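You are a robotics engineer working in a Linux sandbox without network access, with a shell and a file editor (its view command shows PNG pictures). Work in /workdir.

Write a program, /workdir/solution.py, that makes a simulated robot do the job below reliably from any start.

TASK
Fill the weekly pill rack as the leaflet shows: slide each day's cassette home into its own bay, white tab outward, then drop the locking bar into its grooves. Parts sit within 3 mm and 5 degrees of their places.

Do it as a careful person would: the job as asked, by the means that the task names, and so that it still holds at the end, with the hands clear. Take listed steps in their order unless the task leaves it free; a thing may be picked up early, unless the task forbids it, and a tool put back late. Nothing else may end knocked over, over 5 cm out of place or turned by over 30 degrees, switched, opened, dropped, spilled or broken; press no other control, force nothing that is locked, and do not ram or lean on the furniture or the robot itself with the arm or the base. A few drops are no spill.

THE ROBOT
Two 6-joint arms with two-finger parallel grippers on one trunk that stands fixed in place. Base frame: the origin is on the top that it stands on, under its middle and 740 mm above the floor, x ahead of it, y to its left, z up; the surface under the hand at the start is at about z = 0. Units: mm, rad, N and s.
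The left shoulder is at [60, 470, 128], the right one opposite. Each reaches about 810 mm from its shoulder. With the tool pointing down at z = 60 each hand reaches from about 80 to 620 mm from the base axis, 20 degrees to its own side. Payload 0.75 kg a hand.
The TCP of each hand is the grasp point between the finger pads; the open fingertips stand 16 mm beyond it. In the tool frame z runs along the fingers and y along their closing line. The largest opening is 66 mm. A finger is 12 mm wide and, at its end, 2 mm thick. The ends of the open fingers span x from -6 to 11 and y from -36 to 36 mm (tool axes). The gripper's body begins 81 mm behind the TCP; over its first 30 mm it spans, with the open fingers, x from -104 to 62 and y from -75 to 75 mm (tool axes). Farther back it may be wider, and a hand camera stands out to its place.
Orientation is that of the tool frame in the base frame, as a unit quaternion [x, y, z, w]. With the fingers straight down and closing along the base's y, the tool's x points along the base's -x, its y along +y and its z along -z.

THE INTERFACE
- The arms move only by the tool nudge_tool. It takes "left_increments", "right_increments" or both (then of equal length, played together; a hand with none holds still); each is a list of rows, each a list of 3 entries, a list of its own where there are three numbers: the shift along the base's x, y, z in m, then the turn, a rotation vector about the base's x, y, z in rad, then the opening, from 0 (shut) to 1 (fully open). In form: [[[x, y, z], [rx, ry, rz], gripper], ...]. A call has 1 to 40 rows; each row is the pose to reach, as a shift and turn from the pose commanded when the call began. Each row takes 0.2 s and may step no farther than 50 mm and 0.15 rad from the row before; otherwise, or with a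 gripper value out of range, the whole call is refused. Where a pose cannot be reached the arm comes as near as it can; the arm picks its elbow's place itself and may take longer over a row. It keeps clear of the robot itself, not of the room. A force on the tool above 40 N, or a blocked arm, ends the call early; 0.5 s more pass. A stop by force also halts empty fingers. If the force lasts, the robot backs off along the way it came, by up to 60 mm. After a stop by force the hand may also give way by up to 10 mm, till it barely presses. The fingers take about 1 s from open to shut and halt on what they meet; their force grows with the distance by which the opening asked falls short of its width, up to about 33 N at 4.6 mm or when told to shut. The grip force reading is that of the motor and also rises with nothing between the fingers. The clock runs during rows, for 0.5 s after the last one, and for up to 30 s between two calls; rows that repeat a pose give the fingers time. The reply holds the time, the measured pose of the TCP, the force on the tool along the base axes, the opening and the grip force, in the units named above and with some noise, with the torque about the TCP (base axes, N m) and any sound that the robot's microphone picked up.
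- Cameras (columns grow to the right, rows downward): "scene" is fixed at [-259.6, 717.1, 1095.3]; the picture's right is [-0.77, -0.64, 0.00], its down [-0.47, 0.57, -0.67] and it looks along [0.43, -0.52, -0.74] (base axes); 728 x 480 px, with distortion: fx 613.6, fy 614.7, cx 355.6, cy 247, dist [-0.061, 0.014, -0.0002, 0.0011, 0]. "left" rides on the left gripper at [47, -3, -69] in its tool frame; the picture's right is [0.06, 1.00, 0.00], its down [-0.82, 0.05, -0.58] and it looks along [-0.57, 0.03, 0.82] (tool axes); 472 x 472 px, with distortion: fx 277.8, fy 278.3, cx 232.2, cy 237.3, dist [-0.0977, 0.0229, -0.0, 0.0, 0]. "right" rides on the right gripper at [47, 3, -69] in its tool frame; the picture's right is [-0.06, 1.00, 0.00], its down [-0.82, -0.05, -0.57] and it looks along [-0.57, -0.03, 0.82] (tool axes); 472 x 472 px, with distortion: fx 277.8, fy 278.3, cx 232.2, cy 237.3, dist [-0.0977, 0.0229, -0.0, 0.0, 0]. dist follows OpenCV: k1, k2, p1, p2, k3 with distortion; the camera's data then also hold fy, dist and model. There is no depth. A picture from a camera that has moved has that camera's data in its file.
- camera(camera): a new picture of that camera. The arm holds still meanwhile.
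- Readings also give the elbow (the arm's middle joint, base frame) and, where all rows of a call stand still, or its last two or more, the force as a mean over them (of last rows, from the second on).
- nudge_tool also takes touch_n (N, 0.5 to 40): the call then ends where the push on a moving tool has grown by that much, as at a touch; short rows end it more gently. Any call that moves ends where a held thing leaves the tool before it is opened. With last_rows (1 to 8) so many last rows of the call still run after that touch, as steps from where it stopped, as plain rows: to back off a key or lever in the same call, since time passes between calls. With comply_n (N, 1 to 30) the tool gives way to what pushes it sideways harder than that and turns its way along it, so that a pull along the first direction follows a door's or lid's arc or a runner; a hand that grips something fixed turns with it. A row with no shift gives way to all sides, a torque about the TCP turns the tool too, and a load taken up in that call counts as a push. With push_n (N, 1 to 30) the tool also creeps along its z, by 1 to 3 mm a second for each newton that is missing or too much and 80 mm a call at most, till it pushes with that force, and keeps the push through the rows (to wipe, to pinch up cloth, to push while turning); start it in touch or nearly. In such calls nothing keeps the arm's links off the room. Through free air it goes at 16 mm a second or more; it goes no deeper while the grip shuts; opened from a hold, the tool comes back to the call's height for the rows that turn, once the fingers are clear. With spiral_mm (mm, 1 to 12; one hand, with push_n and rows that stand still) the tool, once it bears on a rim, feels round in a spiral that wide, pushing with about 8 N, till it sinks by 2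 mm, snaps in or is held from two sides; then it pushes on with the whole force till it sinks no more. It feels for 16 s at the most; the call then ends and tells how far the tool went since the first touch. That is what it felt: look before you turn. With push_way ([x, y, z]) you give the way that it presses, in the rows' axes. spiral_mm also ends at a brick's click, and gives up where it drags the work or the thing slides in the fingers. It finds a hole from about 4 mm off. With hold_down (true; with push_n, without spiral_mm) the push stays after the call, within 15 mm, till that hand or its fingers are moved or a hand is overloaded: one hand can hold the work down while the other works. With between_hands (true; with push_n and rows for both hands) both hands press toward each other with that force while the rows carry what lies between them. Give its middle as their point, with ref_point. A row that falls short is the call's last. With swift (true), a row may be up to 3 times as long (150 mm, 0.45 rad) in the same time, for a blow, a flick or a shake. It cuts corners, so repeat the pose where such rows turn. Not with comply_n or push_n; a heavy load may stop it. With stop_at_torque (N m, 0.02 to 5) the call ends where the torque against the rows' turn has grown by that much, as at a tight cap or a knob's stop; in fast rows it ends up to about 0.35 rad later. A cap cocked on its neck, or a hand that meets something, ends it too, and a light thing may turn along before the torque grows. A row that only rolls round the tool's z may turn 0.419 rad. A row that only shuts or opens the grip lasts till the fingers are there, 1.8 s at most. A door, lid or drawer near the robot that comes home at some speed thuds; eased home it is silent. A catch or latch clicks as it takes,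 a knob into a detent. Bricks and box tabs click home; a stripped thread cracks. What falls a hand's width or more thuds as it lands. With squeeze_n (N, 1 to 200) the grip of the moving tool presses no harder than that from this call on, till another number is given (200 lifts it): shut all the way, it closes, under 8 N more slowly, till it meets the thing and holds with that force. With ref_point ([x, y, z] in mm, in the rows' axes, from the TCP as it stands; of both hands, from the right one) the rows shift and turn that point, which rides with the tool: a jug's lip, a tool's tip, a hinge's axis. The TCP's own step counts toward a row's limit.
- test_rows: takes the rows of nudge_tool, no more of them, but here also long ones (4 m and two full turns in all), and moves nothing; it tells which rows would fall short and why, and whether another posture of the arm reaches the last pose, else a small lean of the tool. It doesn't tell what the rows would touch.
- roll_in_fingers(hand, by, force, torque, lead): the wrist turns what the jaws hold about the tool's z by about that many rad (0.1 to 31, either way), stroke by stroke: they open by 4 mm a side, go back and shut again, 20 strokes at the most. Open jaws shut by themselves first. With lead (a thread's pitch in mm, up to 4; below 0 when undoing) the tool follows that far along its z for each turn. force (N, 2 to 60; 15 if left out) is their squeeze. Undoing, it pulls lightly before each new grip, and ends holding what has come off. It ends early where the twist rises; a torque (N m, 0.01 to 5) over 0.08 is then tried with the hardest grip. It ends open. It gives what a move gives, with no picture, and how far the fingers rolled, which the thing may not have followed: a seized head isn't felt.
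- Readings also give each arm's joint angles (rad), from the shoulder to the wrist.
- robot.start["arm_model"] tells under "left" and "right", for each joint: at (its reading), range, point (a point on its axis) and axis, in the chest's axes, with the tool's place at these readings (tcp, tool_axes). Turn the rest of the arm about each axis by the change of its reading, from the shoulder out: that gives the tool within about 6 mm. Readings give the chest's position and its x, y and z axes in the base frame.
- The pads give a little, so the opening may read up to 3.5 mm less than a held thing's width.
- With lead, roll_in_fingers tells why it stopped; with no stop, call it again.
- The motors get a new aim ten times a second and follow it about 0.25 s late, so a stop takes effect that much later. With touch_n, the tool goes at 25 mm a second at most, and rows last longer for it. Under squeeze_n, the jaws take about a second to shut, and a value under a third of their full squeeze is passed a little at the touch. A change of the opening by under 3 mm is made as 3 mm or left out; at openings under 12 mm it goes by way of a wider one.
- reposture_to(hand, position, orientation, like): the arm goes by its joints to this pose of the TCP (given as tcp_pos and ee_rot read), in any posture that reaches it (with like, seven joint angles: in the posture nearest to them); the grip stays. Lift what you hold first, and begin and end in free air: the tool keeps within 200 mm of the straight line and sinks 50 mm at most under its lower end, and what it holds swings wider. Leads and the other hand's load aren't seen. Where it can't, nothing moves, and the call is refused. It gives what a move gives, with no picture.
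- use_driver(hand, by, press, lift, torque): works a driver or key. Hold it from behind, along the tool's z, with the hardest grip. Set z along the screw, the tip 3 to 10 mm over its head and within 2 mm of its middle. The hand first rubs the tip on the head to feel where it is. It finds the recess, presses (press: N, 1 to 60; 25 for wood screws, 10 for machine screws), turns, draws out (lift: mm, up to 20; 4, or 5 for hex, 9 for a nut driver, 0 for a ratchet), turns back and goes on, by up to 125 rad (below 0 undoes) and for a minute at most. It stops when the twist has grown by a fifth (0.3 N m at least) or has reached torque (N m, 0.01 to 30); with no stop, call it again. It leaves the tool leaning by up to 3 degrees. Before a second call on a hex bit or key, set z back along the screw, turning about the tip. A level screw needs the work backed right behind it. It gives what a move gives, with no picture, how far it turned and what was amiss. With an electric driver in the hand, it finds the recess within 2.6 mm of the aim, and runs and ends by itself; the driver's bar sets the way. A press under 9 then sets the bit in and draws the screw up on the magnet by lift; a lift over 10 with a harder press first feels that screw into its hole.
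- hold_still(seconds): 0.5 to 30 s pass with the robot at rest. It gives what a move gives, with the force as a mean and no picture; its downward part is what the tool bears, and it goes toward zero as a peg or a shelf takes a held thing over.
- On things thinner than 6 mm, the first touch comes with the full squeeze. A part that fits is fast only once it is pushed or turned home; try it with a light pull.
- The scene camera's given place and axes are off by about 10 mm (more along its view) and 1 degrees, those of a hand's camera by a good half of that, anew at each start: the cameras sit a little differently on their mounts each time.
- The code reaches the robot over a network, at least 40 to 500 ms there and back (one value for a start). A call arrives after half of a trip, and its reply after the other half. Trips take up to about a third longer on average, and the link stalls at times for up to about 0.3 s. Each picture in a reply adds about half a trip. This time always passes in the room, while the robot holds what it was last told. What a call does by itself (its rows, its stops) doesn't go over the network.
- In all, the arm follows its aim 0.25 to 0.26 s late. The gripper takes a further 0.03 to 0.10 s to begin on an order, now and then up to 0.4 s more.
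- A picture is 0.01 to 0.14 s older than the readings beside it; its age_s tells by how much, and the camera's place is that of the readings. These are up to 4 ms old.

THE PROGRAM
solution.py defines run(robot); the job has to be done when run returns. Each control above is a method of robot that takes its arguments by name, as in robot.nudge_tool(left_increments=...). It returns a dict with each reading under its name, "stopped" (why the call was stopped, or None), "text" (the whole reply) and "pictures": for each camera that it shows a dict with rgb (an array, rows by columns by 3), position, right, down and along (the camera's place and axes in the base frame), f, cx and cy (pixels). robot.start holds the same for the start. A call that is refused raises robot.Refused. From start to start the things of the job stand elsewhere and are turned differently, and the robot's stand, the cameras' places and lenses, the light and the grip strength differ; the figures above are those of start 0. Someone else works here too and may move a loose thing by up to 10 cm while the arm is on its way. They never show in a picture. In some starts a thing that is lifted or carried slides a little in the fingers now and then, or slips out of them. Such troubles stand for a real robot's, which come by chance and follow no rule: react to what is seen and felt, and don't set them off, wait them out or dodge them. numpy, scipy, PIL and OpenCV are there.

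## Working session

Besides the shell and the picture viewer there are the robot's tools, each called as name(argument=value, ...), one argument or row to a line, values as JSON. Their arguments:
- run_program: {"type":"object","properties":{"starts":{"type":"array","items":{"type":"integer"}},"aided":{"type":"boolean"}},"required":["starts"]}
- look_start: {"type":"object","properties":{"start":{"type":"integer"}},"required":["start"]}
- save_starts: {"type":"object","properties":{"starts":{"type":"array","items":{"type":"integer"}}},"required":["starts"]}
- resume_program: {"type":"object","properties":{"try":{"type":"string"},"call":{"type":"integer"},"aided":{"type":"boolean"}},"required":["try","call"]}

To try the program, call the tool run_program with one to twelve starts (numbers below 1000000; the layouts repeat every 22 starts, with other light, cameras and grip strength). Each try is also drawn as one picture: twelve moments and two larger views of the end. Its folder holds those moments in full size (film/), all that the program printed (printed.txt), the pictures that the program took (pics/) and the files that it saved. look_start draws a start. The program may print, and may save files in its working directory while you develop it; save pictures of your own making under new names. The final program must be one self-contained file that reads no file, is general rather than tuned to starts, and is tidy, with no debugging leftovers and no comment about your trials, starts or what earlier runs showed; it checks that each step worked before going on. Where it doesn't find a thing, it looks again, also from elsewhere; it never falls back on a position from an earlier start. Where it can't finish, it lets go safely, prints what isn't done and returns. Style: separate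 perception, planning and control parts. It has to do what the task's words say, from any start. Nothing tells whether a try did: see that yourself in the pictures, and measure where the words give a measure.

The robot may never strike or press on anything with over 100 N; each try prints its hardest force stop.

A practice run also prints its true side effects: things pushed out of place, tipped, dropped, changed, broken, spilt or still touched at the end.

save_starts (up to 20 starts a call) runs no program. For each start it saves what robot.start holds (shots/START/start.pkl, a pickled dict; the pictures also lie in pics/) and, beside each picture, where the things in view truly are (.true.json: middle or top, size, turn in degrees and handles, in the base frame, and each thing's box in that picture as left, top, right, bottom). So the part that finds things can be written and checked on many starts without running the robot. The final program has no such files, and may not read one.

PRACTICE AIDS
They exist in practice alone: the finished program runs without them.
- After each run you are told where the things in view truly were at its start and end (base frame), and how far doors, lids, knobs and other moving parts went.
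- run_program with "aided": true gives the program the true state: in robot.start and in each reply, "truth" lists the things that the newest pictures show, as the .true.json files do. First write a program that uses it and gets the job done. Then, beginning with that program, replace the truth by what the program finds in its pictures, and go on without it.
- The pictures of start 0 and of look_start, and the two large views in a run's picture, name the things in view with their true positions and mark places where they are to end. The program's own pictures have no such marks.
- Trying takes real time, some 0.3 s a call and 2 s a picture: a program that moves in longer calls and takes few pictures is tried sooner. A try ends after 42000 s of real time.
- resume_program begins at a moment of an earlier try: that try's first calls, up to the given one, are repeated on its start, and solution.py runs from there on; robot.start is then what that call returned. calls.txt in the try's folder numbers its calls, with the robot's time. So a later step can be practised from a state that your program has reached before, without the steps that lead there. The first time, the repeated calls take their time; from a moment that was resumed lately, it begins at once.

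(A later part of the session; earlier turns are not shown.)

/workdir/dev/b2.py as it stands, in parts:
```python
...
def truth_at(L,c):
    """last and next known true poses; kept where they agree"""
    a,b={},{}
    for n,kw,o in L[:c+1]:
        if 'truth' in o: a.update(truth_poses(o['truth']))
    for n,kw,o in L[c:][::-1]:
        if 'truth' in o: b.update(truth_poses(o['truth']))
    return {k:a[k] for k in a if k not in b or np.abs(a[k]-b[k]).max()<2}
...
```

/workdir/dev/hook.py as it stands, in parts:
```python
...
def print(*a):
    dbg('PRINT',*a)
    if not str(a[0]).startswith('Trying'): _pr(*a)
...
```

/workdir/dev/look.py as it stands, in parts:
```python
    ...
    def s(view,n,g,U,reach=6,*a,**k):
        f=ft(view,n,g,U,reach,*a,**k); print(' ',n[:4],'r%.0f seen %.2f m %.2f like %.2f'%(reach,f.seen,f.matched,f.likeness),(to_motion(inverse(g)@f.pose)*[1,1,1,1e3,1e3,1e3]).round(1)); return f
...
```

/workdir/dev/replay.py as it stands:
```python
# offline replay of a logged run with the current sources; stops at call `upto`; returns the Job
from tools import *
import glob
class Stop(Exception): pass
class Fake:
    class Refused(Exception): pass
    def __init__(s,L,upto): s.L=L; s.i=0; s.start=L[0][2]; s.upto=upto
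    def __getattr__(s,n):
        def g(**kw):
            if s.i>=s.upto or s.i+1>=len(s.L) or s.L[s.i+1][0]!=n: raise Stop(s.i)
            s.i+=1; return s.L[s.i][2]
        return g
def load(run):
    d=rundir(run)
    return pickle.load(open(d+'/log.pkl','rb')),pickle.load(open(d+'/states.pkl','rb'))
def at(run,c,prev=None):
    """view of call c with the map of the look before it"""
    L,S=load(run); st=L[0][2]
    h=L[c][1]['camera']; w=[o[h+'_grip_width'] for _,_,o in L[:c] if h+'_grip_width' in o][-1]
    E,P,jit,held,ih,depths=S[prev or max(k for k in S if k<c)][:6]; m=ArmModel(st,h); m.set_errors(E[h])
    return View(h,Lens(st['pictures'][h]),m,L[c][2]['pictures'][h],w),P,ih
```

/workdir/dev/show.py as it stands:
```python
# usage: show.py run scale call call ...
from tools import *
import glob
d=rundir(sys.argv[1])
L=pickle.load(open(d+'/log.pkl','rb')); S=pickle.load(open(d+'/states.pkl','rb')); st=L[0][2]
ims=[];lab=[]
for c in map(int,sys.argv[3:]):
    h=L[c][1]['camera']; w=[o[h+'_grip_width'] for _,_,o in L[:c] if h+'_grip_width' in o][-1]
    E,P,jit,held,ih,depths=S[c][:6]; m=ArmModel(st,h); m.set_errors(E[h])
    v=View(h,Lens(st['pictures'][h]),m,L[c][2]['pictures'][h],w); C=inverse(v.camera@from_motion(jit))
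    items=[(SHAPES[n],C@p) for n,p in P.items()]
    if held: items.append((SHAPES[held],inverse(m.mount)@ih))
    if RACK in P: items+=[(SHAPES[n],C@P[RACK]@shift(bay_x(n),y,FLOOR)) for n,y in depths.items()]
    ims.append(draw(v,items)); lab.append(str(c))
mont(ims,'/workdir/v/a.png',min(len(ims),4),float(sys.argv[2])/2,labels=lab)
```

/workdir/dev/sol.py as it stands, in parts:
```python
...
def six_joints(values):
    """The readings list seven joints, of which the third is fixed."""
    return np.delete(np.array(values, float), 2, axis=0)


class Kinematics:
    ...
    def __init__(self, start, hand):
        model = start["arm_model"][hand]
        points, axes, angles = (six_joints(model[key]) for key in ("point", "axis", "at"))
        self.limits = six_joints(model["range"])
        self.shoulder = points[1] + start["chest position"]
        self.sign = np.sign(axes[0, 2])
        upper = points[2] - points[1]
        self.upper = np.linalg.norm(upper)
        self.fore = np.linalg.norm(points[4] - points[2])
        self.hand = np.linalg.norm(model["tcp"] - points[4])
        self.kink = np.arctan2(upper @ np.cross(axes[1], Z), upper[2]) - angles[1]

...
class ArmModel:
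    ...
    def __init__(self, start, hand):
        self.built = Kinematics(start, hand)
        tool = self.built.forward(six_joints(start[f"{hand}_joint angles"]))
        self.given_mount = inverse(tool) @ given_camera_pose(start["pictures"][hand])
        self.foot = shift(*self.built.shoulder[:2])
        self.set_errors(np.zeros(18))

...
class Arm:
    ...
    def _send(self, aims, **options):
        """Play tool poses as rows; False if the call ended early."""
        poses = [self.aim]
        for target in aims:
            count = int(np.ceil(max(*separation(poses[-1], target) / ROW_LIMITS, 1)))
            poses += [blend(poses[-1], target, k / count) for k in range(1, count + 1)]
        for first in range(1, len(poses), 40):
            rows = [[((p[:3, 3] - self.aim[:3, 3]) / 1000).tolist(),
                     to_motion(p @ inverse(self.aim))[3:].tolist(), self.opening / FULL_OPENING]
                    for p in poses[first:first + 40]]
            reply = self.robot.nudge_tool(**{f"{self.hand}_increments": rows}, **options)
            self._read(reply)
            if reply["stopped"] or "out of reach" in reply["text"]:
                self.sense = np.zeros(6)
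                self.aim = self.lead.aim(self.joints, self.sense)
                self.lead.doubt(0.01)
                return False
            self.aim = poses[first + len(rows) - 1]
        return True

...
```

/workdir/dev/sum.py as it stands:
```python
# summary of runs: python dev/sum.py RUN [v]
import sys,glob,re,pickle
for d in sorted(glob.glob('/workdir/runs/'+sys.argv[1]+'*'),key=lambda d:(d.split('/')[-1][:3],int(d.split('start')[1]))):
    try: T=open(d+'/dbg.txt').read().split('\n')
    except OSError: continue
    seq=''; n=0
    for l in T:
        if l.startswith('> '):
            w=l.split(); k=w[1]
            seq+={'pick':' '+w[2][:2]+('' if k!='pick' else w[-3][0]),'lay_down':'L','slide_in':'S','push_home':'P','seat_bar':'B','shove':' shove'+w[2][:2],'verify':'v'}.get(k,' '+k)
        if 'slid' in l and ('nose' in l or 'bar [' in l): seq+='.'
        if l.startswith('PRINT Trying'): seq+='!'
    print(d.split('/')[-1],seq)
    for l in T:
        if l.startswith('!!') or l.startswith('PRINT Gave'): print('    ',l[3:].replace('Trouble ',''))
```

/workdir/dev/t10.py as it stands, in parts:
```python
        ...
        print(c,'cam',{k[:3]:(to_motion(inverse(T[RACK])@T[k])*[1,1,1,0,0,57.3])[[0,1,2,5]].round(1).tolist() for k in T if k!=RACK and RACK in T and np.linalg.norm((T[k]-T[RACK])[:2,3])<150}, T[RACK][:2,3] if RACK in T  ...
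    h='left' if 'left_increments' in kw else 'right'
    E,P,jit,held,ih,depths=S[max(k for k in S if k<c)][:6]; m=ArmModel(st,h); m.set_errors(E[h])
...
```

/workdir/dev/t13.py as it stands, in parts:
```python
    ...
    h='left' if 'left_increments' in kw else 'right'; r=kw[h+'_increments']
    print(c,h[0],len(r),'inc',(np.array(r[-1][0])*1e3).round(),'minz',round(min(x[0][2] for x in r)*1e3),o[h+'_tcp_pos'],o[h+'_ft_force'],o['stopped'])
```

run_program(
  starts=[4,5,9,11,13,7],
  aided=true,
)

```text
start 4: the program ran to its end; ended at 1107 s after 467 calls; force stops 0; side effects: none; picture: runs/017_start4/film.png
truly, at the start (base frame, mm): weekly pill rack middle [219.0, -108.0, 16.0], turned 169.0 degrees; monday pill cassette middle [152.0, -341.0, 11.0], turned -89.0 degrees; tuesday pill cassette middle [172.0, 237.0, 11.0], turned -20.0 degrees; wednesday pill cassette middle [328.0, -246.0, 11.0], turned -79.0 degrees; thursday pill cassette middle [521.0, 166.0, 11.0], turned 80.0 degrees; friday pill cassette middle [303.0, -392.0, 11.0], turned 81.0 degrees; saturday pill cassette middle [290.0, 59.0, 11.0], turned 167.0 degrees; sunday pill cassette middle [463.0, -185.0, 11.0], turned -165.0 degrees; locking bar middle [381.0, 192.0, 22.0], turned -80.0 degrees; leaflet middle [622.0, -110.0, 133.0], turned -89.0 degrees
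truly, at the end (base frame, mm): weekly pill rack middle [214.0, -130.0, 16.0], turned 167.0 degrees; monday pill cassette middle [306.0, -159.0, 17.0], turned 167.0 degrees; tuesday pill cassette middle [275.0, -152.0, 17.0], turned 167.0 degrees; wednesday pill cassette middle [243.0, -144.0, 17.0], turned 167.0 degrees; thursday pill cassette middle [213.0, -137.0, 17.0], turned 167.0 degrees; friday pill cassette middle [181.0, -130.0, 17.0], turned 167.0 degrees; saturday pill cassette middle [150.0, -123.0, 17.0], turned 167.0 degrees; sunday pill cassette middle [118.0, -116.0, 17.0], turned 167.0 degrees; locking bar middle [226.0, -76.0, 28.0], turned 167.0 degrees
The rack is filled and locked.

start 5: the program ran to its end; ended at 476 s after 158 calls; force stops 0; side effects: none; picture: runs/017_start5/film.png
truly, at the start (base frame, mm): weekly pill rack middle [284.0, -60.0, 16.0], turned 174.0 degrees; monday pill cassette middle [233.0, -398.0, 11.0], turned -100.0 degrees; tuesday pill cassette middle [179.0, 262.0, 11.0], turned 110.0 degrees; wednesday pill cassette middle [438.0, -449.0, 11.0], turned 76.0 degrees; thursday pill cassette middle [262.0, 73.0, 11.0], turned -92.0 degrees; friday pill cassette middle [311.0, -263.0, 11.0], turned -131.0 degrees; saturday pill cassette middle [248.0, 160.0, 11.0], turned 93.0 degrees; sunday pill cassette middle [559.0, -332.0, 11.0], turned -58.0 degrees; locking bar middle [358.0, 158.0, 22.0], turned -91.0 degrees; leaflet middle [565.0, -29.0, 133.0], turned -99.0 degrees
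truly, at the end (base frame, mm): weekly pill rack middle [282.0, -64.0, 16.0], turned 173.0 degrees; tuesday pill cassette middle [179.0, 262.0, 11.0], turned 110.0 degrees; wednesday pill cassette middle [438.0, -449.0, 11.0], turned 76.0 degrees; thursday pill cassette middle [262.0, 73.0, 11.0], turned -92.0 degrees; friday pill cassette middle [311.0, -263.0, 11.0], turned -131.0 degrees; saturday pill cassette middle [248.0, 160.0, 11.0], turned 93.0 degrees; sunday pill cassette middle [559.0, -332.0, 11.0], turned -58.0 degrees; locking bar middle [378.0, 289.0, 22.0], turned -66.0 degrees
Not done: Tuesday, Wednesday, Thursday, Friday, Saturday, Sunday, locking bar.

start 9: the program ran to its end; ended at 574 s after 265 calls; force stops 0; side effects: none; picture: runs/017_start9/film.png
truly, at the start (base frame, mm): weekly pill rack middle [343.0, -141.0, 16.0], turned 179.0 degrees; monday pill cassette middle [402.0, -397.0, 11.0], turned -104.0 degrees; tuesday pill cassette middle [314.0, 255.0, 11.0], turned -81.0 degrees; wednesday pill cassette middle [360.0, -565.0, 11.0], turned 8.0 degrees; thursday pill cassette middle [309.0, 25.0, 11.0], turned 155.0 degrees; friday pill cassette middle [198.0, -400.0, 11.0], turned -149.0 degrees; saturday pill cassette middle [167.0, 153.0, 11.0], turned 53.0 degrees; sunday pill cassette middle [325.0, -320.0, 11.0], turned 92.0 degrees; locking bar middle [447.0, 194.0, 22.0], turned -67.0 degrees; leaflet middle [597.0, -158.0, 133.0], turned -86.0 degrees
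truly, at the end (base frame, mm): weekly pill rack middle [344.0, -141.0, 16.0], turned -179.0 degrees; monday pill cassette middle [441.0, -146.0, 17.0], turned -179.0 degrees; tuesday pill cassette middle [409.0, -147.0, 17.0], turned -179.0 degrees; wednesday pill cassette middle [377.0, -148.0, 17.0], turned -179.0 degrees; thursday pill cassette middle [345.0, -148.0, 17.0], turned -179.0 degrees; friday pill cassette middle [198.0, -400.0, 11.0], turned -149.0 degrees; saturday pill cassette middle [167.0, 153.0, 11.0], turned 53.0 degrees; sunday pill cassette middle [325.0, -320.0, 11.0], turned 92.0 degrees; locking bar middle [447.0, 194.0, 22.0], turned -67.0 degrees; leaflet middle [597.0, -158.0, 133.0], turned -86.0 degrees
Not done: Friday, Saturday, Sunday, locking bar.

start 11: the program ran to its end; ended at 169 s after 92 calls; force stops 0; side effects: none; picture: runs/017_start11/film.png
truly, at the start (base frame, mm): weekly pill rack middle [295.0, -144.0, 16.0], turned -163.0 degrees; monday pill cassette middle [114.0, -327.0, 11.0], turned -100.0 degrees; tuesday pill cassette middle [234.0, 277.0, 11.0], turned 52.0 degrees; wednesday pill cassette middle [277.0, -310.0, 11.0], turned 87.0 degrees; thursday pill cassette middle [213.0, 78.0, 11.0], turned 17.0 degrees; friday pill cassette middle [486.0, -433.0, 11.0], turned 132.0 degrees; saturday pill cassette middle [327.0, 79.0, 11.0], turned -146.0 degrees; sunday pill cassette middle [397.0, -344.0, 11.0], turned 4.0 degrees; locking bar middle [406.0, 106.0, 22.0], turned -84.0 degrees; leaflet middle [577.0, -11.0, 133.0], turned -92.0 degrees
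truly, at the end (base frame, mm): weekly pill rack middle [295.0, -144.0, 16.0], turned -163.0 degrees; monday pill cassette middle [114.0, -327.0, 11.0], turned -100.0 degrees; tuesday pill cassette middle [234.0, 277.0, 11.0], turned 52.0 degrees; wednesday pill cassette middle [277.0, -310.0, 11.0], turned 87.0 degrees; thursday pill cassette middle [213.0, 78.0, 11.0], turned 17.0 degrees; friday pill cassette middle [486.0, -433.0, 11.0], turned 132.0 degrees; saturday pill cassette middle [278.0, 177.0, 11.0], turned -103.0 degrees; sunday pill cassette middle [397.0, -344.0, 11.0], turned 4.0 degrees; locking bar middle [406.0, 106.0, 22.0], turned -84.0 degrees
Not done: Monday, Tuesday, Wednesday, Thursday, Friday, Saturday, Sunday, locking bar.

start 13: the program ran to its end; ended at 1260 s after 525 calls; force stops 0; side effects: none; picture: runs/017_start13/film.png
truly, at the start (base frame, mm): weekly pill rack middle [279.0, -45.0, 16.0], turned 134.0 degrees; monday pill cassette middle [284.0, -321.0, 11.0], turned 112.0 degrees; tuesday pill cassette middle [187.0, 243.0, 11.0], turned -10.0 degrees; wednesday pill cassette middle [167.0, -233.0, 11.0], turned -103.0 degrees; thursday pill cassette middle [563.0, 242.0, 11.0], turned -12.0 degrees; friday pill cassette middle [354.0, -482.0, 11.0], turned 162.0 degrees; saturday pill cassette middle [311.0, 201.0, 11.0], turned -79.0 degrees; sunday pill cassette middle [466.0, -385.0, 11.0], turned -113.0 degrees; locking bar middle [414.0, 274.0, 22.0], turned -90.0 degrees; leaflet middle [565.0, -60.0, 133.0], turned -82.0 degrees
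truly, at the end (base frame, mm): weekly pill rack middle [272.0, -41.0, 16.0], turned 138.0 degrees; monday pill cassette middle [338.0, -111.0, 17.0], turned 138.0 degrees; tuesday pill cassette middle [314.0, -90.0, 17.0], turned 137.0 degrees; wednesday pill cassette middle [290.0, -68.0, 17.0], turned 138.0 degrees; friday pill cassette middle [243.0, -25.0, 17.0], turned 138.0 degrees; saturday pill cassette middle [219.0, -4.0, 17.0], turned 138.0 degrees; sunday pill cassette middle [196.0, 18.0, 17.0], turned 138.0 degrees; locking bar middle [309.0, -1.0, 28.0], turned 138.0 degrees
The rack is filled and locked.

start 7: the program ran to its end; ended at 700 s after 355 calls; force stops 0; side effects: none; picture: runs/017_start7/film.png
truly, at the start (base frame, mm): weekly pill rack middle [409.0, -102.0, 16.0], turned -98.0 degrees; monday pill cassette middle [463.0, -385.0, 11.0], turned 168.0 degrees; tuesday pill cassette middle [324.0, 232.0, 11.0], turned -38.0 degrees; wednesday pill cassette middle [225.0, -225.0, 11.0], turned 158.0 degrees; thursday pill cassette middle [142.0, -95.0, 11.0], turned 124.0 degrees; friday pill cassette middle [372.0, -331.0, 11.0], turned 155.0 degrees; saturday pill cassette middle [247.0, 44.0, 11.0], turned -119.0 degrees; sunday pill cassette middle [236.0, -510.0, 11.0], turned -116.0 degrees; locking bar middle [486.0, 208.0, 22.0], turned -81.0 degrees; leaflet middle [619.0, -158.0, 133.0], turned -92.0 degrees
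truly, at the end (base frame, mm): weekly pill rack middle [417.0, -100.0, 16.0], turned -98.0 degrees; monday pill cassette middle [437.0, -6.0, 17.0], turned -98.0 degrees; tuesday pill cassette middle [433.0, -37.0, 17.0], turned -98.0 degrees; wednesday pill cassette middle [429.0, -69.0, 17.0], turned -98.0 degrees; thursday pill cassette middle [424.0, -101.0, 17.0], turned -98.0 degrees; friday pill cassette middle [420.0, -133.0, 17.0], turned -98.0 degrees; saturday pill cassette middle [416.0, -165.0, 17.0], turned -98.0 degrees; sunday pill cassette middle [411.0, -197.0, 17.0], turned -98.0 degrees; locking bar middle [362.0, -93.0, 28.0], turned -98.0 degrees
The rack is filled and locked.
```

```bash
cd /workdir; python dev/sum.py 017; head -60 runs/017_start11/dbg.txt | cut -c1-110
```

```text
017_start4  SalL MorL MorS......Pv TulS....Pv WerS...Pv ThlS..!L ThlS...Pv Frr! FrrL FrlS...Pv SalS...Pv SurL SulS...PvvPvvPvvvvvvvvvvvvv lolB......
     the rack is not where it was call 197
     the Friday is not where it was call 243
017_start5  lolL MorS!L MorL Mol! MorS....P!v!v!v!v!vPv Thl! Tul!
     the rack is not where it was call 57
     there is no room for the fingers at the Monday call 83
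     the rack is not where it was call 112
     the rack is not where it was call 118
     the rack is not where it was call 124
     the rack is not where it was call 130
     the rack is not where it was call 136
     the Thursday has to be approached anew call 155
     the Tuesday has to be approached anew call 157
017_start7  SarL MorS...Pv TulS....Pv WerS...Pv ThrS.....Pv FrrS...Pv SarS...Pv SurS...Pvvvvvvvv lolL lorB.....
017_start9  MorS......P shoveraPv TulL TurS.....Pv WerS...Pv ThlS...Pv Frr! Frr! Frr! Frr! Frr! Frr! Frr! Frr! Frr!
     the right arm was stopped call 224
     the right arm was stopped call 229
     the right arm was stopped call 234
     the right arm was stopped call 239
     the right arm was stopped call 244
     the right arm was stopped call 249
     the right arm was stopped call 254
     the right arm was stopped call 259
     the right arm was stopped call 264
017_start11  SalL Mor! Mor! Mor! Mor! Mor! Mor! Mor! Mor! Mor!
     the right arm was stopped call 51
     the right arm was stopped call 56
     the right arm was stopped call 61
     the right arm was stopped call 66
     the right arm was stopped call 71
     the right arm was stopped call 76
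     the right arm was stopped call 81
     the right arm was stopped call 86
     the right arm was stopped call 91
017_start13  shovera Mor! MorS...PvPv TulL TurS......PvPv WerS...PvPv ThlS...PvPv FrrS....Pv SalS...Pv SurS....PvvPvvvvvvvvvPvvvvvvvvvvvvv lolB!L lolB...... shovera
     the Monday is not where it was call 48
     the rack is not where it was call 460
  swing l 5 z 286 miss [-0.3 -0.1 -0.7] [ 2.  0. -2.]
  swing r 5 z 273 miss [-0.4 -0.9 -2.4] [-4.  1. -5.]
  look#15 r rac,lea,Fri,Sun
  swing r 5 z 273 miss [-1.2  0.9  1.1] [ 2. -1.  3.]
  look#17 r rac,lea,Wed,Sun
  swing r 5 z 273 miss [-0.2 -0.9 -0.3] [-2. -3.  3.]
  look#19 r rac,Wed,Fri,Sun
  swing r 5 z 273 miss [-0.7  0.1  0.1] [-2.  2. -0.]
  look#21 r rac,Mon
  swing r 5 z 273 miss [ 2.  -0.9 -2.5] [ 1. 11. -3.]
  look#23 r Mon,Wed,Fri
  swing r 5 z 273 miss [0.7 1.  1.6] [4. 3. 1.]
  look#25 r rac,Wed
  swing r 5 z 275 miss [-0.6 -0.1  1.9] [-4. -6.  3.]
  swing l 5 z 288 miss [-0.1 -0.7 -1.4] [4. 4. 4.]
  look#28 l rac,Wed,loc,Thu,Sat
  swing l 5 z 288 miss [0.8 0.8 1.3] [-1. -8.  2.]
  look#30 l Thu,lea,Sat,loc
  swing l 5 z 289 miss [-0.1  1.5  0.4] [-7. -2. -1.]
  look#32 l Thu,Tue,Sat,loc
> pick Saturday left  call 32
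  swing l 5 z 289 miss [-1.4 -0.9 -2.7] [6. 9. 2.]
  look#34 l rac,Sat,Sun
> lay_down left  call 39
  swing l 5 z 61 miss [0.6 0.2 0.2] [-3.  2. -1.]
  look#41 l Sat,Tue,loc slid [ 0.2 -0.2 -0.1  9.5  1.8 -7.9]
  look#46 l Sat,Tue,loc
> pick Monday right  call 46
  swing l 5 z 188 miss [ 0.6 -2.  -0.3] [  2.  -2. -11.]
  swing r 5 z 190 miss [-0.4  1.  -2.2] [-9.  8. -0.]
  look#49 r Mon,Wed,Fri,Sun
!! Trouble the right arm was stopped call 51
PRINT Trying again: the right arm was stopped.
> pick Monday right  call 51
  swing r 5 z 80 miss [-1.5 -2.9 -3.3] [-14.   1.   1.]
  look#54 r Mon,Wed,Fri,Sun
!! Trouble the right arm was stopped call 56
PRINT Trying again: the right arm was stopped.
> pick Monday right  call 56
  swing r 5 z 82 miss [-2.7 -2.9 -2.8] [-9.  9. -6.]
  look#59 r Mon,Wed,Fri,Sun
!! Trouble the right arm was stopped call 61
PRINT Trying again: the right arm was stopped.
> pick Monday right  call 61
  swing r 5 z 82 miss [ 0.3 -3.  -3. ] [-12.  -3.   2.]
  look#64 r Mon,Wed,Fri,Sun
!! Trouble the right arm was stopped call 66
PRINT Trying again: the right arm was stopped.
> pick Monday right  call 66
  swing r 5 z 82 miss [ 3.1 -3.8 -2.9] [ -8. -17.  17.]
  look#69 r Mon,Wed
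!! Trouble the right arm was stopped call 71
PRINT Trying again: the right arm was stopped.
> pick Monday right  call 71
  swing r 5 z 80 miss [-2.2 -1.7 -2.7] [-12.  14.   7.]
  look#74 r Mon,Wed
!! Trouble the right arm was stopped call 76
PRINT Trying again: the right arm was stopped.
> pick Monday right  call 76
  swing r 5 z 80 miss [-3.9 -3.8 -3.3] [-16.  14.  -8.]
```

```bash
cd /workdir/dev && cat > t19.py <<'E'
from replay import *
import re
for a in sys.argv[1:]:
    run,c=a.split(':'); L,S=load(run); n,kw,o=L[int(c)]
    h='left' if 'left_increments' in kw else 'right'
    print(a,len(kw[h+'_increments']),o['stopped'],'|',o['text'][:420].replace('\n',' '))
    print(o[h+'_joint angles'],o[h+'_tcp_pos'])
print(six_joints(L[0][2]['arm_model']['right']['range']).T)
E
python t19.py 017.11:51 017.9:224; python show.py 017.5 1 57 112 118 155 
```

```text
017.11:51 8 None | t: 106.5 left_tcp_pos: [287.8, 460.6, 189.6] left_ee_rot: [-0.038, 0.999, -0.029, -0.007] left_ft_force: [5.5, -1.6, 1.0] left_wrist_torque: [-0.03, -0.11, 0.08] left_grip_width: 66.1 left_gripper_force: 0.1 left_joint angles: [-0.009, -0.419, 0.0, 2.114, 0.059, 1.459, 0.058] left_elbow: [-7.2, 469.1, 425.7] right_tcp_pos: [100.2, -328.2, 60.6] right_ee_rot: [0.073, 0.997, -0.009, -0.005] right_ft_force: [0.3, 0.7, 2
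[1.286, -0.546, 0.0, 2.662, 0.009, 1.049, 1.428] [100.2, -328.2, 60.6]
017.9:224 8 None | t: 497.1 left_tcp_pos: [284.7, 473.7, 191.1] left_ee_rot: [0.025, 1.0, 0.004, -0.004] left_ft_force: [4.7, 0.0, 1.3] left_wrist_torque: [0.01, -0.11, 0.0] left_grip_width: 66.0 left_gripper_force: 0.1 left_joint angles: [-0.009, -0.433, 0.0, 2.119, -0.009, 1.464, -0.059] left_elbow: [-11.9, 469.0, 424.9] right_tcp_pos: [213.8, -421.5, 50.1] right_ee_rot: [0.527, 0.841, 0.07, -0.099] right_ft_force: [0.8, -0.7, 3.5] r
[0.023, -0.412, 0.0, 2.637, 0.267, 1.023, 0.99] [213.8, -421.5, 50.1]
[[-3.05 -1.82  0.03 -3.05 -1.83 -3.05]
 [ 3.05  1.22  3.11  3.05  2.2   3.05]]
```

View /workdir/v/a.png

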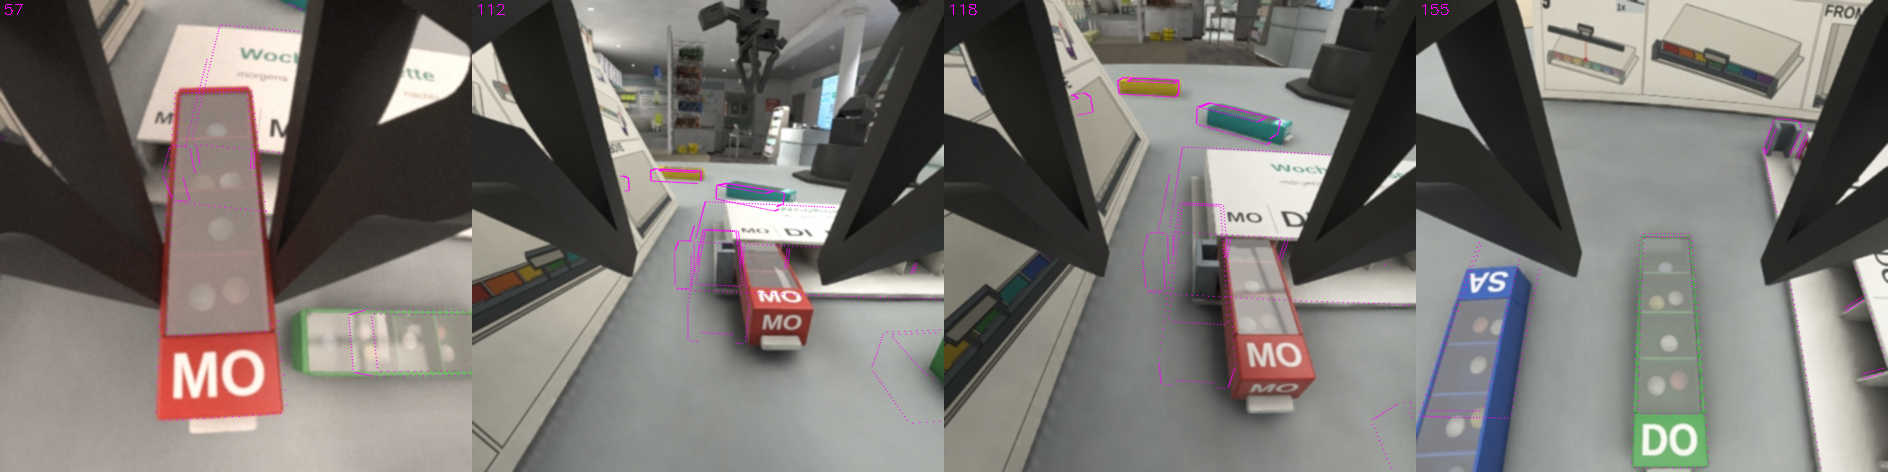

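```bash
cd /workdir/dev && sed -i "s/o\['text'\]\[:420\]/o['text'][-420:]/" t19.py; python t19.py 017.11:51 017.9:224; head -75 ../runs/017_start5/dbg.txt | grep -v swing | cut -c1-130
```

```text
017.11:51 8 None | er_force: 0.0 right_joint angles: [1.286, -0.546, 0.0, 2.662, 0.009, 1.049, 1.428] right_elbow: [30.0, -571.1, 414.9] right hand out of reach, approached as far as the arm can: row 3 (row 3: the arm would meet the robot's body; short by 4.0 mm and 0.0 rad) right joints allow a turn about the tool's z of: [0.524, -2.269] chest position: [0.0, -0.0, 128.0] chest axes: [[1.0, 0.0, 0.0], [0.0, 1.0, 0.0], [0.0, 0.0, 1.0]]
[1.286, -0.546, 0.0, 2.662, 0.009, 1.049, 1.428] [100.2, -328.2, 60.6]
017.9:224 8 None | per_force: 0.1 right_joint angles: [0.023, -0.412, 0.0, 2.637, 0.267, 1.023, 0.99] right_elbow: [-5.8, -472.1, 427.0] right hand out of reach, approached as far as the arm can: row 4 (row 4: the arm would meet the robot's body; short by 7.0 mm and 0.0 rad) right joints allow a turn about the tool's z of: [0.349, -2.269] chest position: [0.0, -0.0, 127.9] chest axes: [[1.0, 0.0, 0.0], [0.0, 1.0, 0.0], [0.0, 0.0, 1.0]]
[0.023, -0.412, 0.0, 2.637, 0.267, 1.023, 0.99] [213.8, -421.5, 50.1]
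[[-3.05 -1.82  0.03 -3.05 -1.83 -3.05]
 [ 3.05  1.22  3.11  3.05  2.2   3.05]]
  look#15 r Fri,lea,Sun,rac
  look#17 r Fri,lea,rac
  look#19 r Fri,Sun,Wed,Mon
  look#21 r rac,Mon
  look#23 r Sun,Wed,Mon
  look#25 r Fri,rac
  look#28 l loc,Thu,Sat
  look#30 l lea,Thu,Sat,rac,loc
  look#32 l Thu,Sat,Tue,rac,loc
> pick locking bar left  call 32
  look#34 l loc
> lay_down left  call 39
  look#41 l loc slid [ 0.1  0.3  0.1 -4.9  0.1 -1.3]
  look#46 l loc
> pick Monday right  call 46
  look#49 r Wed,Mon
> slide_in right Monday call 55
  look#57 r Thu,Mon slid [  0.3   0.3   0.2 -11.3   0.5  -5.1]
!! Trouble the rack is not where it was call 57
PRINT Trying again: the rack is not where it was.
> lay_down right  call 57
  look#59 r Wed,Mon slid [ 0.   0.   0.1 -1.4 -0.1 -0.9]
  look#64 r Wed,Mon
  look#66 r Fri,Thu,Sat,rac,Tue
> pick Monday right  call 66
  look#68 r Sun,Wed,Mon
> lay_down right  call 73
  look#75 r Mon slid [-0.1  0.3  0.1  7.9 -0.7 -1.7]
  look#80 r Fri,Wed,Mon
> pick Monday left  call 80
  look#83 l Wed,Mon
!! Trouble there is no room for the fingers at the Monday call 83
PRINT Trying again: there is no room for the fingers at the Monday.
> pick Monday right  call 83
  look#86 r Fri,Mon
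> slide_in right Monday call 91
  look#93 r Thu,rac,Mon slid [ 0.3  0.2  0.3 -6.   0.6 -4. ] nose [ -0.2 -12.4  45.7 -34.4   7.6 160.2]
  look#99 r rac,Mon slid [-0.   0.3  0.9 27.  -0.3  0.4] nose [ -3.2  -6.5   2.5   5.6  -1.9 165.6]
  look#102 r rac,Mon slid [-0.   0.   0.1  1.9  0.1  0.6] nose [ -2.7  -6.6   0.3 -14.9  -4.4 174. ]
  look#104 r rac,Mon slid [-0.1  0.1  0.3  7.1 -0.5  1.2] nose [ -0.2   6.1   0.3 -13.7   0.9 140.7]
  look#109 r rac
  depth Monday -66.3 rack [304.8 -71.3] 170.9
> push_home Monday call 109
  look#112 l 
!! Trouble the rack is not where it was call 112
PRINT Trying again: the rack is not where it was.
```

```bash
cd /workdir/dev && python look.py 017.5 30 | grep -A1 -v "lock\|Thur\|Satu\|Tues" | head -30; python look.py 017.5 32 | head -12;  python show.py 017.5 1 25 28 30 32; cat > t20.py <<'E'
from b2 import *
run=sys.argv[1]; L,S=load(run)
for c in sorted(S)[:int(sys.argv[2])]:
    T=truth_at(L,c); P=S[c][1]
    print(c,L[c][1]['camera'][0],*['%s%s'%(k[:3],(P[k]-T[k])[:2,3].round().astype(int)) for k in P if k in T])
E
python t20.py 017.5 14
```

```text
  rack r12 seen 0.15 m 0.63 like 0.41 [  2.5   2.8  -2.2 -10.2  -0.4 -11.2]
  rack r28 seen 0.24 m 0.72 like 0.73 [-15.8   0.1   1.1  -8.6  36.4  27.1]
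  surprise 1.4
  leaf r12 seen 0.00 m 0.00 like 0.18 [  9.9  12.8  -4.6 122.7 -10.3  -1.4]
  leaf r13 seen 0.00 m 0.00 like 0.18 [  9.9  12.8  -4.6 122.7 -10.3  -1.4]
  leaf r10 seen 0.00 m 0.00 like 0.80 [ -1.7  -1.6  -0.2 -25.5  10.1  36.8]
  leaf r20 seen 0.00 m 0.00 like 0.80 [ -1.7  -1.7  -0.2 -25.5  10.1  36.8]
  leaf r10 seen 0.00 m 0.00 like 0.80 [ 12.2  10.7 -14.  -26.4  11.7 -32.9]
  leaf r20 seen 0.00 m 0.00 like 0.80 [ 12.2  10.7 -14.  -26.4  11.7 -32.9]
  surprise 75.6
  surprise 1.0
  lock r11 seen 0.83 m 0.81 like 0.00 [ 0.2 -8.3 -0.1 -4.4  0.4  3.4]
--
  surprise 6.8
  Thur r8 seen 1.00 m 0.88 like 0.00 [  1.5  -0.2  -1.7  -0.8 -14.3   6.7]
  surprise 0.3
  Satu r8 seen 1.00 m 0.93 like 0.00 [-1.7  0.5 -2.  -3.1 20.   9.4]
  surprise 1.3
  Tues r10 seen 0.00 m 0.00 like 0.00 [0. 0. 0. 0. 0. 0.]
  rack r7 seen 1.00 m 0.53 like 0.71 [ -0.5   1.1  -2.1 -18.4   0.1   5.7]
  rack r10 seen 0.94 m 0.82 like 0.96 [ -1.6   0.1  -2.  -14.9  -3.4  38.9]
  rack r20 seen 0.94 m 0.82 like 0.96 [ -1.6   0.   -2.  -14.9  -3.4  39. ]
  rack r10 seen 0.74 m 0.70 like 0.74 [  0.5   1.1  -3.3 -15.    5.5 -40.3]
  rack r20 seen 0.74 m 0.48 like 0.46 [ -5.4 -15.7   9.2 -19.4  74.8  69. ]
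  rack r10 seen 0.80 m 0.05 like 0.45 [  3.7  -1.8   3.8   5.6 -12.1  41.5]
  rack r20 seen 0.77 m 0.09 like 0.24 [ 3.2  2.2  4.  21.1 -1.1 31.1]
  surprise 235.7
  surprise 1.6
  lock r7 seen 0.93 m 0.88 like 0.00 [ 0.7  0.8 -0.3  9.3  6.5  2.8]
  lock r10 seen 0.93 m 0.87 like 0.00 [ 0.3  0.4 -0.5  3.   0.7  0.5]
  lock r10 seen 0.93 m 0.87 like 0.00 [ 5.5 -2.4  3.3  7.2  7.5  5.3]
15 r rac[21  5] lea[ 22 -26] Fri[0 4] Sun[ -7 -24]
17 r rac[12  1] lea[12 -7] Fri[8 0] Sun[ 9 -7]
19 r rac[13 -3] lea[ 13 -10] Fri[ 9 -3] Sun[ 10 -10] Mon[ 5 -2] Wed[ 6 -8]
21 r rac[12 -2] lea[ 12 -10] Fri[ 8 -2] Sun[ 9 -9] Mon[ 5 -1] Wed[ 5 -7]
23 r rac[12 -2] lea[ 12 -10] Fri[ 8 -2] Sun[ 9 -9] Mon[ 5 -1] Wed[ 5 -7]
25 r rac[11 -2] lea[11 -9] Fri[ 8 -2] Sun[ 8 -8] Mon[ 5 -1] Wed[ 5 -6]
28 l rac[11 -2] lea[11 -9] Fri[ 8 -2] Sun[ 8 -8] Mon[ 5 -1] Wed[ 5 -6] loc[ 5 -3] Thu[ 0 -1] Sat[5 0]
30 l rac[21 -8] lea[-12  -9] Fri[14 -9] Sun[ 12 -20] Mon[ 7 -6] Wed[  6 -15] loc[-3 -7] Thu[-7 -4] Sat[-3 -4]
32 l rac[-11  -4] lea[-11  -9] Fri[14 -9] Sun[ 13 -21] Mon[ 7 -6] Wed[  6 -17] loc[-2 -8] Thu[-7 -5] Sat[-2 -4] Tue[ 2 -2]
34 l rac[-11  -4] lea[-11  -9] Fri[14 -9] Sun[ 13 -21] Mon[ 7 -6] Wed[  6 -17] loc[-3 -8] Thu[-7 -5] Sat[-2 -4] Tue[ 2 -1]
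41 l rac[-11  -4] lea[-11  -9] Fri[14 -9] Sun[ 13 -21] Mon[ 7 -6] Wed[  6 -17] Thu[-7 -5] Sat[-2 -4] Tue[ 2 -1]
46 l rac[-11  -5] lea[-11  -9] Fri[ 14 -10] Sun[ 13 -21] Mon[ 7 -6] Wed[  6 -17] Thu[-7 -5] Sat[-2 -4] Tue[ 2 -2] loc[ 1 -8]
49 r rac[-11  -5] lea[-12  -9] Fri[13 -9] Sun[ 12 -21] Mon[ 7 -6] Wed[  6 -16] Thu[-7 -5] Sat[-2 -4] Tue[ 2 -2] loc[ 1 -9]
57 r rac[-11  -4] lea[-12  -9] Fri[13 -9] Sun[ 12 -21] Wed[  6 -16] Thu[-7 -5] Sat[-2 -4] Tue[ 1 -1] loc[ 1 -9]
```

View /workdir/v/a.png

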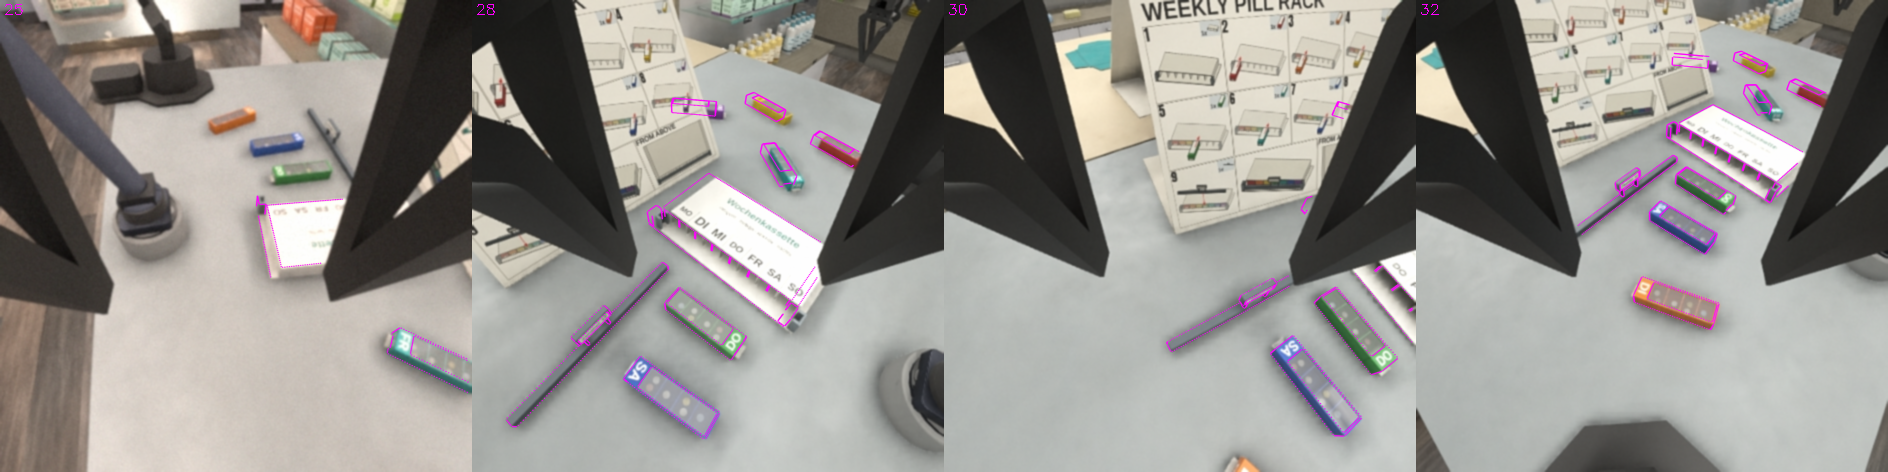

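```bash
cd /workdir/dev && python look.py 017.5 28 | head -24; python look.py 017.4 197 | head; python look.py 017.13 460 | head -12; python look.py 017.13 48 | head -12;  python show.py 017.4 1 197 243; cp ../v/a.png ../v/b.png;  python show.py 017.13 1 48 460; python -c "
import cv2,numpy as np
cv2.imwrite('/workdir/v/a.png',np.hstack([cv2.imread('/workdir/v/%s.png'%k) for k in 'ba']))"
```

```text
  rack r12 seen 0.91 m 0.23 like 0.26 [  -8.1    0.3   -1.6 -176.1  103.4   39. ]
  rack r28 seen 1.00 m 0.29 like -0.03 [ -17.   -11.6    3.8 -344.8  384.6  103.5]
  rack r10 seen 0.63 m 0.07 like 0.28 [ -2.7  -1.6  -2.5 -76.5  92.8 -30.4]
  rack r20 seen 0.51 m 0.01 like 0.21 [  -1.1   15.9   37.5 -100.9 -112.1   54.1]
  rack r10 seen 0.91 m 0.01 like 0.34 [   9.3  -17.5   21.4 -146.6 -190.5  -98.4]
  rack r20 seen 0.90 m 0.03 like 0.35 [  -0.5   -2.   -12.1 -134.2  -43.4  -19.6]
  rack r10 seen 0.91 m 0.01 like 0.31 [  -0.6   -0.9   -1.8  -51.4 -196.2  105.4]
  rack r20 seen 0.95 m 0.10 like 0.28 [ -15.5    0.9    2.8  -62.3 -123.3   74.2]
  Frid r12 seen 1.00 m 0.10 like 0.00 [ -6.4  22.1   7.7 -10.2 -58.6 103.4]
  Frid r28 seen 1.00 m 0.06 like 0.00 [-65.9 -78.4 101.5 -91.2  20.  -81.6]
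  Frid r10 seen 1.00 m 0.67 like 0.00 [-10.  -10.4  -3.6  -4.3  -3.9 -98.3]
  Frid r20 seen 1.00 m 0.67 like 0.00 [-10.  -10.3  -3.5  -4.3  -4.2 -97.8]
  Frid r10 seen 1.00 m 0.76 like 0.00 [  11.6    8.7   -7.2  -22.6   -1.6 -134.6]
  Frid r20 seen 1.00 m 0.76 like 0.00 [  11.5    8.7   -7.2  -22.2   -1.  -134.4]
  Frid r10 seen 0.65 m 0.29 like 0.00 [-2.5 -2.2 -3.6 15.7  0.1 -3.1]
  Frid r20 seen 0.65 m 0.28 like 0.00 [-2.7 -2.2 -3.7 16.8 -0.1 -7.1]
  lock r10 seen 1.00 m 0.93 like 0.00 [ 2.4 -1.5  4.8 37.6 70.1 16.7]
  lock r20 seen 1.00 m 0.93 like 0.00 [ 2.4 -1.5  4.8 37.6 70.1 16.6]
  lock r10 seen 1.00 m 0.93 like 0.00 [-0.  -0.1  0.3  2.2  4.7  1.8]
  lock r10 seen 1.00 m 0.93 like 0.00 [ 8.  -0.1  0.3  3.   3.7  1.4]
  lock r10 seen 1.00 m 0.93 like 0.00 [-8.  -0.1  0.3  1.8  5.2  2.1]
  lock r10 seen 1.00 m 0.63 like 0.00 [  9.6  -5.7  13.3  14.9 -75.9 -31.5]
  lock r10 seen 1.00 m 0.60 like 0.00 [-9.1 -0.8  1.9  2.5 27.  11.6]
  lock r10 seen 1.00 m 0.52 like 0.00 [  0.2   0.8  -2.2  -4.5 -14.6  -6.2]
  rack r8 seen 0.84 m 0.89 like 0.00 [ 0.2 -0.4 -0.   0.4  0.4  0.7]
  rack r10 seen 0.11 m 0.12 like 0.10 [  -0.2   -5.7   -5.9 -111.4   45.   -18.1]
  rack r20 seen 0.30 m 0.18 like 0.13 [  -2.9  -14.2   -4.1 -488.3  168.9  -42.9]
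  rack r10 seen 0.76 m 0.06 like 0.20 [ -5.7   4.8  -1.6   9.1 -18.5 -19.4]
  rack r20 seen 0.74 m 0.06 like 0.15 [  7.2   6.4  -1.   12.1  16.4 -80.9]
  rack r10 seen 0.10 m 0.13 like 0.06 [ -1.2  -4.8  -5.8 -98.1   2.8  -4.9]
  rack r20 seen 0.10 m 0.12 like 0.11 [  -1.4   -8.2   -4.1 -357.9  131.2  -73.1]
  rack r10 seen 0.11 m 0.12 like 0.10 [  -0.2   -5.7   -5.9 -111.4   45.   -18.1]
  rack r20 seen 0.30 m 0.18 like 0.13 [  -2.9  -14.2   -4.1 -488.3  168.9  -42.9]
  rack r10 seen 0.76 m 0.06 like 0.20 [ -5.7   4.8  -1.6   9.1 -18.5 -19.4]
  rack r20 seen 0.74 m 0.06 like 0.15 [  7.2   6.4  -1.   12.1  16.4 -80.9]
  rack r10 seen 0.10 m 0.13 like 0.06 [ -1.2  -4.8  -5.8 -98.1   2.8  -4.9]
  Mond r12 seen 1.00 m 0.05 like 0.00 [ -0.   -3.8  -1.  -11.7  -1.1   0.3]
  Mond r13 seen 1.00 m 0.05 like 0.00 [ -0.   -3.8  -1.  -11.7  -1.1   0.3]
  Mond r10 seen 1.00 m 0.59 like 0.00 [  1.7   4.3   0.   -0.4   2.8 -48.3]
  Mond r20 seen 1.00 m 0.58 like 0.00 [  1.3  -4.3  -0.1   0.9   1.6 -48. ]
  Mond r10 seen 1.00 m 0.75 like 0.00 [ -1.7   0.9  -0.5  11.2  -1.9 -46.3]
  Mond r20 seen 1.00 m 0.75 like 0.00 [ -1.7   0.9  -0.4  11.4  -1.8 -46.2]
  Mond r10 seen 0.71 m 0.16 like 0.00 [ 0.5 -1.4  0.2 -1.   0.3 40.1]
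  Mond r20 seen 0.71 m 0.16 like 0.00 [ 0.5 -1.4  0.2 -1.   0.3 39.8]
set()Traceback (most recent call last):
  File "/workdir/dev/look.py", line 22, in <module>
    W,wa,v,held,ih=before(sys.argv[1],int(sys.argv[2])); spy()
                   ~~~~~~^^^^^^^^^^^^^^^^^^^^^^^^^^^^^^
  File "/workdir/dev/look.py", line 4, in before
    L,S=load(run); st=L[0][2]; p=max(k for k in S if k<c); h=L[c][1]['camera']; w=[o[h+'_grip_width'] for _,_,o in L[:c] if h+'_grip_width' in o][-1]
                                                             ~~~~~~~^^^^^^^^^^
KeyError: 'camera'
Traceback (most recent call last):
  File "/workdir/dev/show.py", line 8, in <module>
    h=L[c][1]['camera']; w=[o[h+'_grip_width'] for _,_,o in L[:c] if h+'_grip_width' in o][-1]
      ~~~~~~~^^^^^^^^^^
KeyError: 'camera'
```

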